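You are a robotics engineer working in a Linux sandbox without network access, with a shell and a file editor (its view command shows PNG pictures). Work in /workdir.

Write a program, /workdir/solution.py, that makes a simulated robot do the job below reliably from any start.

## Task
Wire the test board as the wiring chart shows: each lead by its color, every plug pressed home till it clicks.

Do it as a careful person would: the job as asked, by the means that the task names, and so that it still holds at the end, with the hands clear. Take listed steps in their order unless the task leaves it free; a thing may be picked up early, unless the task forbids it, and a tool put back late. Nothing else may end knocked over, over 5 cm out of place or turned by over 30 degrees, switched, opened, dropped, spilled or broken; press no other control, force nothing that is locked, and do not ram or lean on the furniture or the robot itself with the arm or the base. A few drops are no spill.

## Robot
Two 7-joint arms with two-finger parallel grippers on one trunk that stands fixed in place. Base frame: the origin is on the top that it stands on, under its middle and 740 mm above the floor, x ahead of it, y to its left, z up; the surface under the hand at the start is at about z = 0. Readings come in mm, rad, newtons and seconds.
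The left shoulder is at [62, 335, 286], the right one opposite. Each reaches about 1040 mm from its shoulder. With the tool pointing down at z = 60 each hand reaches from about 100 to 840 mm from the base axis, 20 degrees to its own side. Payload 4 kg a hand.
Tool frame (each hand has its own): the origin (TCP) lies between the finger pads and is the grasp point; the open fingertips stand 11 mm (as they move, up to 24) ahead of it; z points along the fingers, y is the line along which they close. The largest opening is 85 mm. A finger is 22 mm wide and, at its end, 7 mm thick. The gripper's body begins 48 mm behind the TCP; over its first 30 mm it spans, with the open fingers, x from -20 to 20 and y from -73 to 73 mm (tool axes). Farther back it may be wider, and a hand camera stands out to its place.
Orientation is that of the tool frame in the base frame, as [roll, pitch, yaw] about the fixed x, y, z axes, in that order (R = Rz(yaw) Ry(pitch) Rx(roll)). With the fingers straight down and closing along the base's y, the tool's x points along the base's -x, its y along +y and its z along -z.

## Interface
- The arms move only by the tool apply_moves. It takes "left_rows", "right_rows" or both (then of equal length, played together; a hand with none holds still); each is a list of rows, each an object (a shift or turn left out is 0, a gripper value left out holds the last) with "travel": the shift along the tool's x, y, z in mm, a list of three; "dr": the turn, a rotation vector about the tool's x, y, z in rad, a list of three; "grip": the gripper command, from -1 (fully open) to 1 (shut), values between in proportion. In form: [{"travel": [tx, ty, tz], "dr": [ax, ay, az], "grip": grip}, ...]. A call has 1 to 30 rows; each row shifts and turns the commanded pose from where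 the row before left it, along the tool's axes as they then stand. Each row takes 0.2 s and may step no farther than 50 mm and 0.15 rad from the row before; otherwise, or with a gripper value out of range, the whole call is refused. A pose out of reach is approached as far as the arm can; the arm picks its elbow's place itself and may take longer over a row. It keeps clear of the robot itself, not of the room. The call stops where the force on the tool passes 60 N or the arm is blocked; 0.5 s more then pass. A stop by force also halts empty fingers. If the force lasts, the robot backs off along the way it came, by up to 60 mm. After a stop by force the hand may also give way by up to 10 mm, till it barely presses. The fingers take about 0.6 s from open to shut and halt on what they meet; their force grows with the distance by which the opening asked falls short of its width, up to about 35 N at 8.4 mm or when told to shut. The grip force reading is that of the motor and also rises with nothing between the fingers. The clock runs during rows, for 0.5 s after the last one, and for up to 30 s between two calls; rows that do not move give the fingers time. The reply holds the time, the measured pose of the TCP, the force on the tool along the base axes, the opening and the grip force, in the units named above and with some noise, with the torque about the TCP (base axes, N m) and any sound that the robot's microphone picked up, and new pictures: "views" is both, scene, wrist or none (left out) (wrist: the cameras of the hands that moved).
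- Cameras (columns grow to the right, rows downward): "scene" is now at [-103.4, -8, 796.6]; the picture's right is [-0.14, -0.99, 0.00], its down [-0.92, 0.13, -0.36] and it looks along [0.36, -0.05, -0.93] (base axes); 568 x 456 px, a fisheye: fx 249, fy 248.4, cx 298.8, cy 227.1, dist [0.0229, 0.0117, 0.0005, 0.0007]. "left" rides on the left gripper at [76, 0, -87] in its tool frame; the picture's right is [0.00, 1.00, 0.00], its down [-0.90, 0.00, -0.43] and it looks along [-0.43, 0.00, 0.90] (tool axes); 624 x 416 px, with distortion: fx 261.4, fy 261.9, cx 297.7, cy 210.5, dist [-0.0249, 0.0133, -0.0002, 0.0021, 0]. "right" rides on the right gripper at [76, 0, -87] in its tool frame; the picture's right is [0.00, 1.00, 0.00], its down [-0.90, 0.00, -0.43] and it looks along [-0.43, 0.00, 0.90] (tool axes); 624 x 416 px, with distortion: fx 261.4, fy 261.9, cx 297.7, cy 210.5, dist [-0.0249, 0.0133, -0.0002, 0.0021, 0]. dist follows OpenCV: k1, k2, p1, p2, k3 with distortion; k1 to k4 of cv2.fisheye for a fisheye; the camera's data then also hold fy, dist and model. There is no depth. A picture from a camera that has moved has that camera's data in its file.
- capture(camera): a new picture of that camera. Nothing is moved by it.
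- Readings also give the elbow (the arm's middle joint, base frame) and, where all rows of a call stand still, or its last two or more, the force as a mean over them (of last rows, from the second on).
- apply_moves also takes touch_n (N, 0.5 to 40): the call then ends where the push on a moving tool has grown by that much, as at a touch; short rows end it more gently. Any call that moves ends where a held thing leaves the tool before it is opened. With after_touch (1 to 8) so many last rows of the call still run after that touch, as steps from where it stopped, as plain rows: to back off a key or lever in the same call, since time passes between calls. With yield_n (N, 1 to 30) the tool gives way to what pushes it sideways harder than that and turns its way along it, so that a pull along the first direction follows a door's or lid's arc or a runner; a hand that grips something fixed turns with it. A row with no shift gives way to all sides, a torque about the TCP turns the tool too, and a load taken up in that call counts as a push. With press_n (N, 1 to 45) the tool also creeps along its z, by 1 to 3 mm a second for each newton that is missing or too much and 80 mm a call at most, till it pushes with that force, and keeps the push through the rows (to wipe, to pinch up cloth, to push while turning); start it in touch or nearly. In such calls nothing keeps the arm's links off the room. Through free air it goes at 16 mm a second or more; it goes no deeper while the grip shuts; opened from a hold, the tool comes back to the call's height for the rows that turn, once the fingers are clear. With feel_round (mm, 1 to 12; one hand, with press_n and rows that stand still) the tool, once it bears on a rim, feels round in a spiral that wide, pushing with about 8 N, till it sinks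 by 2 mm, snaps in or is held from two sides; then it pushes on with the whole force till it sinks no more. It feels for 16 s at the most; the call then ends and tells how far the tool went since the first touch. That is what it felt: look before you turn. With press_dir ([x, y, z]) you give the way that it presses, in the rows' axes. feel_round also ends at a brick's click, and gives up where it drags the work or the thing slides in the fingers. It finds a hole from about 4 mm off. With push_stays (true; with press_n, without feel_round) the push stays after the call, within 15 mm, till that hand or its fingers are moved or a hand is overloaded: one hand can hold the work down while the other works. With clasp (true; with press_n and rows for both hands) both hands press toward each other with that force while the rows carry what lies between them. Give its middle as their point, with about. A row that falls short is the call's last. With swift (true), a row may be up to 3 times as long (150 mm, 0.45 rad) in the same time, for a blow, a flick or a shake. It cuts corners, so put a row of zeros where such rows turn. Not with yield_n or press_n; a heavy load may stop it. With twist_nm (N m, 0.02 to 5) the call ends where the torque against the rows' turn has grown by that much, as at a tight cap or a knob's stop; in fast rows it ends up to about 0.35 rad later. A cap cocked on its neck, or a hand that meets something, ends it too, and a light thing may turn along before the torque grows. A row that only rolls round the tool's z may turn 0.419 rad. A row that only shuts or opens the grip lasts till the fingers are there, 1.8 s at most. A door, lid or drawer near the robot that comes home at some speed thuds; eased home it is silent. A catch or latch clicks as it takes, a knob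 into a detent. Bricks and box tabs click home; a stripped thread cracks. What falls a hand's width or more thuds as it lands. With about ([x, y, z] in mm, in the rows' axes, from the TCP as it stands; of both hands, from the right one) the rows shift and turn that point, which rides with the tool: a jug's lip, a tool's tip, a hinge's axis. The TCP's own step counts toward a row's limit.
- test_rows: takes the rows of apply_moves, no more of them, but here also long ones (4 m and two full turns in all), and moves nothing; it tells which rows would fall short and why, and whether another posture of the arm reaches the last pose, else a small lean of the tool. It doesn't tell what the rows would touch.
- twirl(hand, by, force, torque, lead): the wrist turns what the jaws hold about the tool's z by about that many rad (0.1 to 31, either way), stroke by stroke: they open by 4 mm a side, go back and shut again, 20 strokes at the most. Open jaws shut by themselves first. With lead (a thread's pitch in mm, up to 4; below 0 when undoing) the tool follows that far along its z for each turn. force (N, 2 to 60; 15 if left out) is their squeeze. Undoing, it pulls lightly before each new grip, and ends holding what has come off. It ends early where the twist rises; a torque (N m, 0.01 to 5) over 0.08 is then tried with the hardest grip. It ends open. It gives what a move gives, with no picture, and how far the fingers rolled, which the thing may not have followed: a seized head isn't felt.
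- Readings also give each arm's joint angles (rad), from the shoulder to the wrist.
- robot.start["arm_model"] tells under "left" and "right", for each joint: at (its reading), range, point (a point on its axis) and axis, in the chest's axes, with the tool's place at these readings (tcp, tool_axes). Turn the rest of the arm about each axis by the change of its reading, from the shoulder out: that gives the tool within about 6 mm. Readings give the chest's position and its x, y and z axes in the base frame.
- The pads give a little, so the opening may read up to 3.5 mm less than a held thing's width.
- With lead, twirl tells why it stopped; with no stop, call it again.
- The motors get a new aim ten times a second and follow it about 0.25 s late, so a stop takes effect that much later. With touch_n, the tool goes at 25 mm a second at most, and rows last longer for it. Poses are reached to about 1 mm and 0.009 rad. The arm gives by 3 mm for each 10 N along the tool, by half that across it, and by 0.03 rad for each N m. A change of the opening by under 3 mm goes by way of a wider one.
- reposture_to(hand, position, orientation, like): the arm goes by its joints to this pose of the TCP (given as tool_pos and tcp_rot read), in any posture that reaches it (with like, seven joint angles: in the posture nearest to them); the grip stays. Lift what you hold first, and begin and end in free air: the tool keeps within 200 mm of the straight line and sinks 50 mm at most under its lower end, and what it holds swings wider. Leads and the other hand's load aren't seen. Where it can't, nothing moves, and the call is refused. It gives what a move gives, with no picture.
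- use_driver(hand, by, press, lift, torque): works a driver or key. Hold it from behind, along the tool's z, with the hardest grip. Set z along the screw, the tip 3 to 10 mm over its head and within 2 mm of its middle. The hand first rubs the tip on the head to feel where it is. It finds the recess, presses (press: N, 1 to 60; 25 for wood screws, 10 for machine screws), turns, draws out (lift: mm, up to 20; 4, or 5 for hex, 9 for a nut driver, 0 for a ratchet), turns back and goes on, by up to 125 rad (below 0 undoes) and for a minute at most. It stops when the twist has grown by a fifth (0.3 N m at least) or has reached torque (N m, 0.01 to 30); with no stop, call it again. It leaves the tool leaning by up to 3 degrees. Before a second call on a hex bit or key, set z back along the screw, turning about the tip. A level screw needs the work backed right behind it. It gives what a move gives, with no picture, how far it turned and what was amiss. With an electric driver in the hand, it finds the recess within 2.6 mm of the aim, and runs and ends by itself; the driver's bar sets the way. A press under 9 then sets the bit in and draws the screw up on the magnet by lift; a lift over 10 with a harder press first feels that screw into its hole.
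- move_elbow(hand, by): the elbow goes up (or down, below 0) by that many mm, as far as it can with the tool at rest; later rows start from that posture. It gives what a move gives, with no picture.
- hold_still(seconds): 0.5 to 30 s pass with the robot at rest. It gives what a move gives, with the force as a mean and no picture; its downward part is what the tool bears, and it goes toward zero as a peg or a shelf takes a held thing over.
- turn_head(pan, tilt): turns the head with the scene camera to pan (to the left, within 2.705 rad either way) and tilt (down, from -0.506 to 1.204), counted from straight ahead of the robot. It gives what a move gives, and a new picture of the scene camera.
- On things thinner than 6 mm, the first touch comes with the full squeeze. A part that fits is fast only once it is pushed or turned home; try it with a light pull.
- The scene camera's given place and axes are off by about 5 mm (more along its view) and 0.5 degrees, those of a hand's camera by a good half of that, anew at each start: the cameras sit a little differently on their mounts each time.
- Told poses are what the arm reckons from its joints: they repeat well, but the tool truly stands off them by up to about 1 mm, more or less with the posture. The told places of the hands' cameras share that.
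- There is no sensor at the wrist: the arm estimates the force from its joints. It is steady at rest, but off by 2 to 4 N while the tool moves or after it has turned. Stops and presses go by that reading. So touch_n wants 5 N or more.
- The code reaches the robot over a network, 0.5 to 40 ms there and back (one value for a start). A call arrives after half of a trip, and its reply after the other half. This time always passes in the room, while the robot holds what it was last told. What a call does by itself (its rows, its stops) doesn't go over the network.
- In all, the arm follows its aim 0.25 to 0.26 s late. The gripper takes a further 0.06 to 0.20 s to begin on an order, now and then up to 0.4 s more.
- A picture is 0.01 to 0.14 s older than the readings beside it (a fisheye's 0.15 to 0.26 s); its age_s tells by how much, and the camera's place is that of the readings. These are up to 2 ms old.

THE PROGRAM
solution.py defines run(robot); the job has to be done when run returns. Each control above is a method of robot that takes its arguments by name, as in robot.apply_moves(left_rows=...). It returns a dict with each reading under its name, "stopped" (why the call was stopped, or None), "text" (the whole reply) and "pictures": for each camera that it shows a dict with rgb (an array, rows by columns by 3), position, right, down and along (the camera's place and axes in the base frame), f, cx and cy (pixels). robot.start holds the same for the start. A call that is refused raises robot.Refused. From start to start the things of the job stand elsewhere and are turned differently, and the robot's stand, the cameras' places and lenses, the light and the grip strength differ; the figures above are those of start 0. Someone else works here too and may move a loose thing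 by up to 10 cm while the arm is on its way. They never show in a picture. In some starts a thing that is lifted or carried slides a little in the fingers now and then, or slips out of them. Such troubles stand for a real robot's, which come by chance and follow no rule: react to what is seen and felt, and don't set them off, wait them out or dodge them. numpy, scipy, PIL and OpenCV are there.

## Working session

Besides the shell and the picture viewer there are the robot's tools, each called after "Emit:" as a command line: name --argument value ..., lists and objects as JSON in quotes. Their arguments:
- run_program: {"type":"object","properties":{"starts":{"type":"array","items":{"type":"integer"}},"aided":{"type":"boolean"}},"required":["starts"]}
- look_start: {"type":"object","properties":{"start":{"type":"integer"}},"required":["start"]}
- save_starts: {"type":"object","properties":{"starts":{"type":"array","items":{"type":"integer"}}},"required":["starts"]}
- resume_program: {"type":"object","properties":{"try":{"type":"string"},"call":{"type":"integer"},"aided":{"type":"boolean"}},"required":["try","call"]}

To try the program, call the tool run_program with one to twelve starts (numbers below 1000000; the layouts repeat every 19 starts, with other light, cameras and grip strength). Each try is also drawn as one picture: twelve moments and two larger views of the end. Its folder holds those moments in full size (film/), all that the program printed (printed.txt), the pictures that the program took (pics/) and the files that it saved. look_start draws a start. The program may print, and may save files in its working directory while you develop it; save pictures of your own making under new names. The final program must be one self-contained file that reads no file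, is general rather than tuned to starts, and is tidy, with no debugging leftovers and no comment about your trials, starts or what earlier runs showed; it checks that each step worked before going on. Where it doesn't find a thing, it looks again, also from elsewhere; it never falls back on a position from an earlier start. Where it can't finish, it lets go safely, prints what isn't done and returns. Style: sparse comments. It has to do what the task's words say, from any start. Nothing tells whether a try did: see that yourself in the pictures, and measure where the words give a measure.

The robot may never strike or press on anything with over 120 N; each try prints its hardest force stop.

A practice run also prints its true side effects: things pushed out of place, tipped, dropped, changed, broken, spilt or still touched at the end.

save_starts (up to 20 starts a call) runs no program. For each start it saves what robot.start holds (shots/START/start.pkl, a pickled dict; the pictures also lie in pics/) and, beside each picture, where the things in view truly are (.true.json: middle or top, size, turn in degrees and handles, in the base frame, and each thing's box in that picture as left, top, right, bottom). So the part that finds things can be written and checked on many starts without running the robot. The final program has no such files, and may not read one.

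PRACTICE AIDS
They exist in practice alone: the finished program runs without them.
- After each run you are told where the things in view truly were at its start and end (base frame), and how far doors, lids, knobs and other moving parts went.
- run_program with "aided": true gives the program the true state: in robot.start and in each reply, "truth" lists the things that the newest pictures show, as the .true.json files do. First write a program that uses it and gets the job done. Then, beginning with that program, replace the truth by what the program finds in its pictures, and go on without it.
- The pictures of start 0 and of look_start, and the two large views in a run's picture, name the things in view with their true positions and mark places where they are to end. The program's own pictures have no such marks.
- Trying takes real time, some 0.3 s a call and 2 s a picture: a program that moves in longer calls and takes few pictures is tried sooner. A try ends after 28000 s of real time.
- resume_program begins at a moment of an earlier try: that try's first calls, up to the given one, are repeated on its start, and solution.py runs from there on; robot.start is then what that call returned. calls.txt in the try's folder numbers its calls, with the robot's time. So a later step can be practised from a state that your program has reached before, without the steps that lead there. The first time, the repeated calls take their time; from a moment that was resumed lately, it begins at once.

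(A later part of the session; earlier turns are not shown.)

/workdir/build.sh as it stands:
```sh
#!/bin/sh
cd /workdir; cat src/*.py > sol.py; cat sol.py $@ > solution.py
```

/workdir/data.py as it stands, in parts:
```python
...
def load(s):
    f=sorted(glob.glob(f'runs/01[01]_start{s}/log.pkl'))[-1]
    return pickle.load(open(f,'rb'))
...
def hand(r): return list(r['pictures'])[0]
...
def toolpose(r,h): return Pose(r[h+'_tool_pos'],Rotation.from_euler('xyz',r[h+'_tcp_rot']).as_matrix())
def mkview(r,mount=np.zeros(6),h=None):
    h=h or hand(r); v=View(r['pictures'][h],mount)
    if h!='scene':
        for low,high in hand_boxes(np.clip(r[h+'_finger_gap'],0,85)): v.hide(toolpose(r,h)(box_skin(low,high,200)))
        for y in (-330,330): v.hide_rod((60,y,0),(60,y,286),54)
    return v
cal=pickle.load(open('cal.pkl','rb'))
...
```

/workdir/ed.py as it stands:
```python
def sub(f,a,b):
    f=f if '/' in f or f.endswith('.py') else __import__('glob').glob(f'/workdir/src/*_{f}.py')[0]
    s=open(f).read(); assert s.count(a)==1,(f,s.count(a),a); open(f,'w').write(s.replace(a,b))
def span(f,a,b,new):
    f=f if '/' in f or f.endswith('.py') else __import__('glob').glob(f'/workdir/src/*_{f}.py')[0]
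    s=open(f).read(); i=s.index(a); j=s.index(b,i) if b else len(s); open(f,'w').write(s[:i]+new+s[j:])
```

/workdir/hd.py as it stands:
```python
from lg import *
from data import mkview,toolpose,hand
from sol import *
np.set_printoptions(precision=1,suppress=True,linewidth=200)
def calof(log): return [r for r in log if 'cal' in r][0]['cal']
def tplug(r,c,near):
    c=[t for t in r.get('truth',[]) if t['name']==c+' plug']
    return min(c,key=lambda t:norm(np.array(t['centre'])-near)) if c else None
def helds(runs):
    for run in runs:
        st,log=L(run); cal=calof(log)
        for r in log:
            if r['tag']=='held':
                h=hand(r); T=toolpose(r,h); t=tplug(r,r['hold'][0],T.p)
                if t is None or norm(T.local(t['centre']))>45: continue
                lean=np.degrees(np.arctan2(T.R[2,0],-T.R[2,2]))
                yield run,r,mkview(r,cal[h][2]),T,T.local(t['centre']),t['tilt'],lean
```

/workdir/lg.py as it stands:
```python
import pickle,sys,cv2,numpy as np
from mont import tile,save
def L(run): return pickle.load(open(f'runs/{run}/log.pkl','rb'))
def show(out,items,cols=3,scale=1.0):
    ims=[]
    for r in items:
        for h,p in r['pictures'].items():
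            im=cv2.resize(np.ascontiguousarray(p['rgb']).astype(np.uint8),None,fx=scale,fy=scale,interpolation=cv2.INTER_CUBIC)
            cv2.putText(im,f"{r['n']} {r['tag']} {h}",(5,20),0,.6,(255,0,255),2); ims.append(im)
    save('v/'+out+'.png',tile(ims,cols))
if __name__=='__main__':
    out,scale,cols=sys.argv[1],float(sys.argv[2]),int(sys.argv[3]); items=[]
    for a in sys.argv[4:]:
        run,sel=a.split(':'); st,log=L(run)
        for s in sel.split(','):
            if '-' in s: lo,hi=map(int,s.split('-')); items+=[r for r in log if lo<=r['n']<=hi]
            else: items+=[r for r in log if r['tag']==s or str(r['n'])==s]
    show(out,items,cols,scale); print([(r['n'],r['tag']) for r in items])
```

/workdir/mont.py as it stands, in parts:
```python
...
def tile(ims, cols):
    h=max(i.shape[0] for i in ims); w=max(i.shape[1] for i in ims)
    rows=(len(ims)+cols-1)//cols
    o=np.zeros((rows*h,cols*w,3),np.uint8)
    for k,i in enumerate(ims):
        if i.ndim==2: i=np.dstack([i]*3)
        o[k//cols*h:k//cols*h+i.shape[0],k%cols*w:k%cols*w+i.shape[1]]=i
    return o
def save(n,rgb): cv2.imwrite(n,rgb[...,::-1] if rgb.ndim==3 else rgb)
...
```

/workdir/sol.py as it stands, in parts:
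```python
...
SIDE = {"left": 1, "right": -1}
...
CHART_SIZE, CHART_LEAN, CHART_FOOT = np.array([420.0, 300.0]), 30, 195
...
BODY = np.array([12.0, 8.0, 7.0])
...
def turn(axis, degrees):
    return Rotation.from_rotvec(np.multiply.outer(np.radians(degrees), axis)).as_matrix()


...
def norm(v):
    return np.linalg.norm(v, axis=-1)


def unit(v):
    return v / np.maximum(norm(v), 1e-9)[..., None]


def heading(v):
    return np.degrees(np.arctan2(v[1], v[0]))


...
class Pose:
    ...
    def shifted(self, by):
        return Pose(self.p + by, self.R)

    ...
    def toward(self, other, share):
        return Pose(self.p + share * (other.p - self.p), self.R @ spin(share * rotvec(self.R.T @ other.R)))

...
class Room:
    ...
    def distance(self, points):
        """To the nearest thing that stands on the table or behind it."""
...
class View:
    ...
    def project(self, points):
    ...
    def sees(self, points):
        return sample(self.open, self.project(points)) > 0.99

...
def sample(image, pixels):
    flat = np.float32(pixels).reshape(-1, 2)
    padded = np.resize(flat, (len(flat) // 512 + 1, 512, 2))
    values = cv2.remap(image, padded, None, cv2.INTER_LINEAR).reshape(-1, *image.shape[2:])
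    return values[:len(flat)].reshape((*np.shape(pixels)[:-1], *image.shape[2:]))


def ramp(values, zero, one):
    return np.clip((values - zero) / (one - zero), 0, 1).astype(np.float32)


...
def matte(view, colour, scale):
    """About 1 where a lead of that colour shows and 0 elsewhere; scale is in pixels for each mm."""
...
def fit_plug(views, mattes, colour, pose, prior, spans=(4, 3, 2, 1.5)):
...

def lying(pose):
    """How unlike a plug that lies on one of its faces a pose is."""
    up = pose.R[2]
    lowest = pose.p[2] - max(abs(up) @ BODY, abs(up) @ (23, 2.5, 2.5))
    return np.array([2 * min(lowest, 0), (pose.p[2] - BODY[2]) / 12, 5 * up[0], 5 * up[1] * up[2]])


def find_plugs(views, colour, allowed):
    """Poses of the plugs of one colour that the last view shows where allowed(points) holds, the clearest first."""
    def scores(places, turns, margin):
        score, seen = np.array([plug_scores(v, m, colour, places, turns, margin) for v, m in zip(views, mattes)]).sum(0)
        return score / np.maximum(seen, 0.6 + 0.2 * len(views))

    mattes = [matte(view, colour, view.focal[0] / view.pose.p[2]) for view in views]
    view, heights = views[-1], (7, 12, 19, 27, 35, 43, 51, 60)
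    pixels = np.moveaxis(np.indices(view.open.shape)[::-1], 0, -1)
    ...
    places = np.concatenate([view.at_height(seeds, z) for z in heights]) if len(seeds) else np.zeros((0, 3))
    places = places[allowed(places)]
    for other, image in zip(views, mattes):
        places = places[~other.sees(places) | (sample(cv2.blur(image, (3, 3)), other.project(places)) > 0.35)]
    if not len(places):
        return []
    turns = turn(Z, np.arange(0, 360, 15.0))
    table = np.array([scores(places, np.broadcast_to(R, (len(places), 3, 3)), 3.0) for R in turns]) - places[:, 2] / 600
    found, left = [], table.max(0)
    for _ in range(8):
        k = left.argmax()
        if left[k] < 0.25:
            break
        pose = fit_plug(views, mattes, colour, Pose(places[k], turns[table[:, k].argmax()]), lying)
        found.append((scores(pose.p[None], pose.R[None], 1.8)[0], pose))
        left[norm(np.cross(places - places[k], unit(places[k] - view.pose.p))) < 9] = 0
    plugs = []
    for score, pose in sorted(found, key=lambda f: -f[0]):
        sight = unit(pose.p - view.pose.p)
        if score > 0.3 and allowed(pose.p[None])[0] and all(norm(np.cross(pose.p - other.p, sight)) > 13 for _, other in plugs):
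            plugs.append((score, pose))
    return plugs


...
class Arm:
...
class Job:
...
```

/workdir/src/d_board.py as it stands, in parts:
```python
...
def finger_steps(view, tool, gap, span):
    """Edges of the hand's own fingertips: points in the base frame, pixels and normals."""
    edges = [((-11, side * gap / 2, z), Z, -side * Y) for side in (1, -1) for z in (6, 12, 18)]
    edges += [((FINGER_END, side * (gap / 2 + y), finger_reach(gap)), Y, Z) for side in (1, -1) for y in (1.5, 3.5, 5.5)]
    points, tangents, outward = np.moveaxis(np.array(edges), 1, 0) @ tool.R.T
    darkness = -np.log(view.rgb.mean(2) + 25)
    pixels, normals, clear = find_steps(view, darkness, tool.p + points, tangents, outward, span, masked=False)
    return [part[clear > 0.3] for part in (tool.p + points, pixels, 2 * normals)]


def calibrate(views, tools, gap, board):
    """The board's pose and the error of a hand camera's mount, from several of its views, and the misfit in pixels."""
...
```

```bash
cd /workdir && python3 - <<'E'
from ed import *
sub('board','FINGER_END','8.5'); sub('board','ZSPREAD','0.3'); sub('board','2 * normals','3 * normals')
span('plug','def lying(','def find_plugs','''def rest_height(pose):
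    up = abs(pose.R[2])
    return max(up @ BODY, up @ (23, 2.5, 3))


def lying(pose):
    """How unlike a plug that lies on one of its faces a pose is."""
    up, lowest = pose.R[2], pose.p[2] - rest_height(pose)
    return np.array([2 * min(lowest, 0), lowest / 12 + 2 * np.tanh(lowest / 3), 5 * up[0], 5 * up[1] * up[2]])


def trace_lead(views, mattes, plug, steps):
    """Follows the cable from a plug in steps of 6 mm: its points, and how clearly each shows."""
    ring = np.radians(np.arange(0, 360, 45))
    bends = np.r_[[[0, 0]], 0.13 * np.c_[np.cos(ring), np.sin(ring)], 0.3 * np.c_[np.cos(ring), np.sin(ring)]]
    paths, shows, totals = plug([[(-17, 0, 0), (-23, 0, 0)]]), np.zeros((1, 0)), np.zeros(1)
    for _ in range(steps):
        along = unit(paths[:, -1] - paths[:, -2])
        across = unit(np.cross(along, (0.01, 0.02, 1)))
        ways = unit(along[:, None] + bends @ np.stack([across, np.cross(along, across)], 1))
        points = paths[:, -1:] + 6 * ways
        ridges = []
        for view, image in zip(views, mattes):
            aside = 5 * unit(np.cross(ways, points - view.pose.p))
            middle, one, other = (sample(image, view.project(points + d)) for d in (0, aside, -aside))
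            ridges.append(np.where(view.sees(points), ramp(middle - (one + other) / 2, 0, 0.6), 0.3))
        show = (np.min(ridges, 0) + np.mean(ridges, 0)) / 2
        total = (totals[:, None] + show - 2.5 * norm(bends) ** 2 + np.minimum(points[..., 2], 0)).ravel()
        order = np.argsort(-total)
        distinct = np.unique(np.round(points.reshape(-1, 3)[order] / 1.5), axis=0, return_index=True)[1]
        parent, bend = np.divmod(order[np.sort(distinct)[:40]], len(bends))
        paths = np.concatenate([paths[parent], points[parent, bend][:, None]], 1)
        shows, totals = np.c_[shows[parent], show[parent, bend]], total[parent * len(bends) + bend]
    return paths[0, 2:], shows[0]


''')
span('plug','    found, left = [], table.max(0)','    plugs = []','''    found, left = [], table.max(0)
    for _ in range(8):
        k = left.argmax()
        if left[k] < 0.25:
            break
        for R in turn(Z, [0, 180]) @ turns[table[:, k].argmax()]:
            pose = fit_plug(views, mattes, colour, Pose(places[k], R), lying)
            cable = trace_lead(views, mattes, pose, 6)[1].mean()
            found.append((scores(pose.p[None], pose.R[None], 1.8)[0] * (0.5 + 0.5 * ramp(cable, 0.1, 0.6)), pose))
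        left[norm(np.cross(places - places[k], unit(places[k] - view.pose.p))) < 9] = 0
''')
sub('plug','if score > 0.3 and allowed','if score > 0.25 and allowed')
E
./build.sh; cat >> hd.py <<'E'
import os
def setup(run):
    st,log=L(run); e=[r for r in log if 'cal' in r][0]; cal=e['cal']
    if run.startswith('012'):
        f=f'v/cal_{run}.pkl'
        if not os.path.exists(f):
            for h in SIDE:
                rs=[r for r in log if hand(r)==h][4:8]
                b,m,_=calibrate([mkview(r) for r in rs],[toolpose(r,h) for r in rs],rs[0][h+'_finger_gap'],Pose(*cal[h][:2]).shifted((0,0,-cal[h][0][2]))); cal[h]=(b.p,b.R,m)
            pickle.dump(cal,open(f,'wb'))
        e['cal']=cal=pickle.load(open(f,'rb'))
    class Rb: start=st
    job=Job(Rb); room=job.room
    for a in job.arms: a.board=Pose(*cal[a.hand][:2]); a.mount=cal[a.hand][2]
    room.board=job.left.board.toward(job.right.board,.5); room.chart=Pose(*e['chart']); room.wall=room.chart.p[0]+CHART_FOOT; room.tall,room.low=e['tall'],e['low']
    job.wiring=dict(red=('BATTERY','POWER'),yellow=('LEFT MOTOR','PORT 2'),green=('RIGHT MOTOR','PORT 3'),blue=('INTAKE MOTOR','PORT 5'),white=('BUMP SWITCH','PORT 8'))
    def V(r): return mkview(r,cal[hand(r)][2])
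    return job,log,V
E
cat > t_i.py <<'E'
from hd import *
import time
ims=[]
for run in sys.argv[1:]:
    job,log,V=setup(run)
    for i,r in enumerate(log):
        if r['tag']!='inspect': continue
        c=r['colour']; vs=[V(log[i-1]),V(r)]; job.room.seated=r['seated']
        T=toolpose(r,hand(r)); d=T.R@Arm.SIGHT; place=vs[1].pose.p+d*(7-vs[1].pose.p[2])/d[2]
        t=time.process_time()
        ps=find_plugs(vs,c,lambda p:(job.room.distance(p)>2)&(norm(p-place)<120)); t=time.process_time()-t
        out=[]; M=[matte(v,c,1.2) for v in vs]; im=np.ascontiguousarray(vs[1].rgb.astype(np.uint8))
        for s,p in ps:
            tp=tplug(r,c,p.p); ok=tp and norm(p.p-tp['centre'])<12
            pts,sh=trace_lead(vs,M,p,25)
            out.append(f"{s:.2f}/{sh[:6].mean():.1f} "+(f"{p.p-tp['centre']} {(heading(-p.R[:,0])-tp['yaw']-90+180)%360-180:.0f} {90+np.degrees(np.arcsin(p.R[2,0]))-tp['tilt']:.0f}" if ok else 'FALSE'))
            for q in vs[1].project(pts): cv2.circle(im,tuple(q.astype(int).tolist()),1,(255,0,255),-1)
        print(run[-2:],r['n'],c[0],' | '.join(out),f'{t:.0f}s')
        if c=='white' or len(ps)==1: ims.append(im[:330,100:500])
save('v/a.png',tile(ims[:16],4))
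E
python3 t_i.py 012_start0 012_start3 012_start8
```

```text
t0 51 b 0.93/1.0 [2.6 0.9 0. ] -0 3 | 0.93/0.9 [ 3.   0.5 -0.5] -0 1 1s
t0 92 b 0.94/1.0 [2.2 0.8 0.1] -2 2 0s
t0 135 w 0.85/1.0 [-1.5 -0.8  1. ] 1 5 | 0.69/1.0 [-2.3 -0.5 -0.4] 1 0 1s
t0 175 w  0s
t0 179 w 0.41/0.8 FALSE | 0.40/0.4 FALSE | 0.35/0.6 FALSE 1s
t0 186 w 0.61/1.0 [0.5 0.8 0.8] -89 0 0s
t0 193 w 0.59/1.0 [-2.8 -4.3 -1. ] -85 2 0s
t0 232 r 0.96/1.0 [-1.  -0.5 -0.2] 0 1 | 0.96/1.0 [-0.7 -1.5 -0.2] -0 1 | 0.54/1.0 FALSE 0s
t0 269 r 0.86/0.5 [-1.4 -0.3 -0.1] -1 4 0s
t0 277 r 0.97/1.0 [-0.9 -1.1  0.3] -0 2 0s
t0 318 y 0.99/1.0 [2.5 1.6 1.5] -1 2 | 0.98/1.0 [2.6 2.1 0.4] 2 0 1s
t0 353 y 0.86/1.0 [ 2.8 -0.2  0. ] -91 1 | 0.31/0.7 FALSE 1s
t0 361 y 0.91/1.0 [ 2.1 -1.   2.1] -87 5 0s
t0 372 g 0.98/1.0 [ 1.2 -0.4  0.6] -1 3 | 0.96/1.0 [ 0.5 -0.5  0.2] -0 2 | 0.45/1.0 FALSE 1s
t0 408 g 0.98/0.8 [ 1.5 -0.3 -0.8] -2 5 1s
t0 447 y 0.89/1.0 [ 2.5 -0.1  0. ] -90 4 0s
t3 50 b 0.96/1.0 [ 1.4 -1.1 -1.2] 0 0 | 0.95/1.0 [ 0.9 -1.1 -0.7] 0 1 1s
t3 87 b 0.95/1.0 [ 0.1 -2.1  0.1] 1 0 0s
t3 126 w 0.82/1.0 [ 0.9 -0.2  3.9] 1 18 | 0.79/1.0 [ 1.4 -0.2  4.6] -0 19 1s
t3 169 w 0.27/0.0 FALSE 0s
t3 177 w 0.74/1.0 [ 1.7  0.7 -0.1] -91 4 0s
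t3 219 r 0.97/1.0 [ 1.4  0.5 -1.9] 0 0 | 0.97/1.0 [ 1.5  1.2 -1.5] -1 2 0s
t3 261 r  1s
t3 265 r  1s
t3 273 r 0.94/1.0 [ 2.5 -0.1 -0.2] 1 4 | 0.43/1.0 FALSE 0s
t3 322 y 0.93/1.0 [ 0.3 -0.   1.2] 0 -0 | 0.90/1.0 [0.5 0.2 1.1] -0 3 1s
t3 358 y 0.98/1.0 [ 1.3 -0.4 -2.7] 48 6 0s
t3 401 g 0.93/1.0 [4.7 0.4 2.9] 0 -8 | 0.92/1.0 [ 3.7  0.8 -0.4] 0 -0 1s
t3 441 g 0.98/0.8 [ 3.9 -0.2 -1. ] -5 2 0s
t8 57 b 0.95/1.0 [ 0.5  0.8 -0.5] -1 2 | 0.94/1.0 [-0.  -0.1 -0.6] -2 0 1s
t8 121 b 0.97/1.0 [ 0.4  0.2 -0.3] 89 -1 0s
t8 161 w 0.80/1.0 [0.  1.3 3.3] -4 7 | 0.67/1.0 [0.9 0.3 3.6] -1 4 | 0.32/0.8 FALSE 1s
t8 198 w 0.96/1.0 [0.2 0.3 0.8] -2 2 0s
t8 234 r 0.97/1.0 [ 0.6 -1.6  0.1] 0 1 | 0.94/1.0 [ 0.9 -1.4  0.1] 0 0 1s
t8 271 r 0.98/1.0 [ 0.6 -0.9  0.5] 179 0 0s
t8 278 r 0.98/1.0 [ 0.5 -1.2 -0.2] 179 -0 0s
t8 316 y 0.91/1.0 [1.6 1.  0.6] -0 5 | 0.82/1.0 [2.3 1.2 1.7] -1 10 1s
t8 351 y 0.86/1.0 [ 2.3 -0.1  1.2] -0 8 0s
t8 393 g 0.99/1.0 [ 1.7 -2.2 -0. ] -0 0 | 0.96/1.0 [ 2.9 -1.8  0.5] -1 1 1s
t8 428 g 0.85/0.6 [ 2.2 -0.6 -0.1] -30 -0 0s
```

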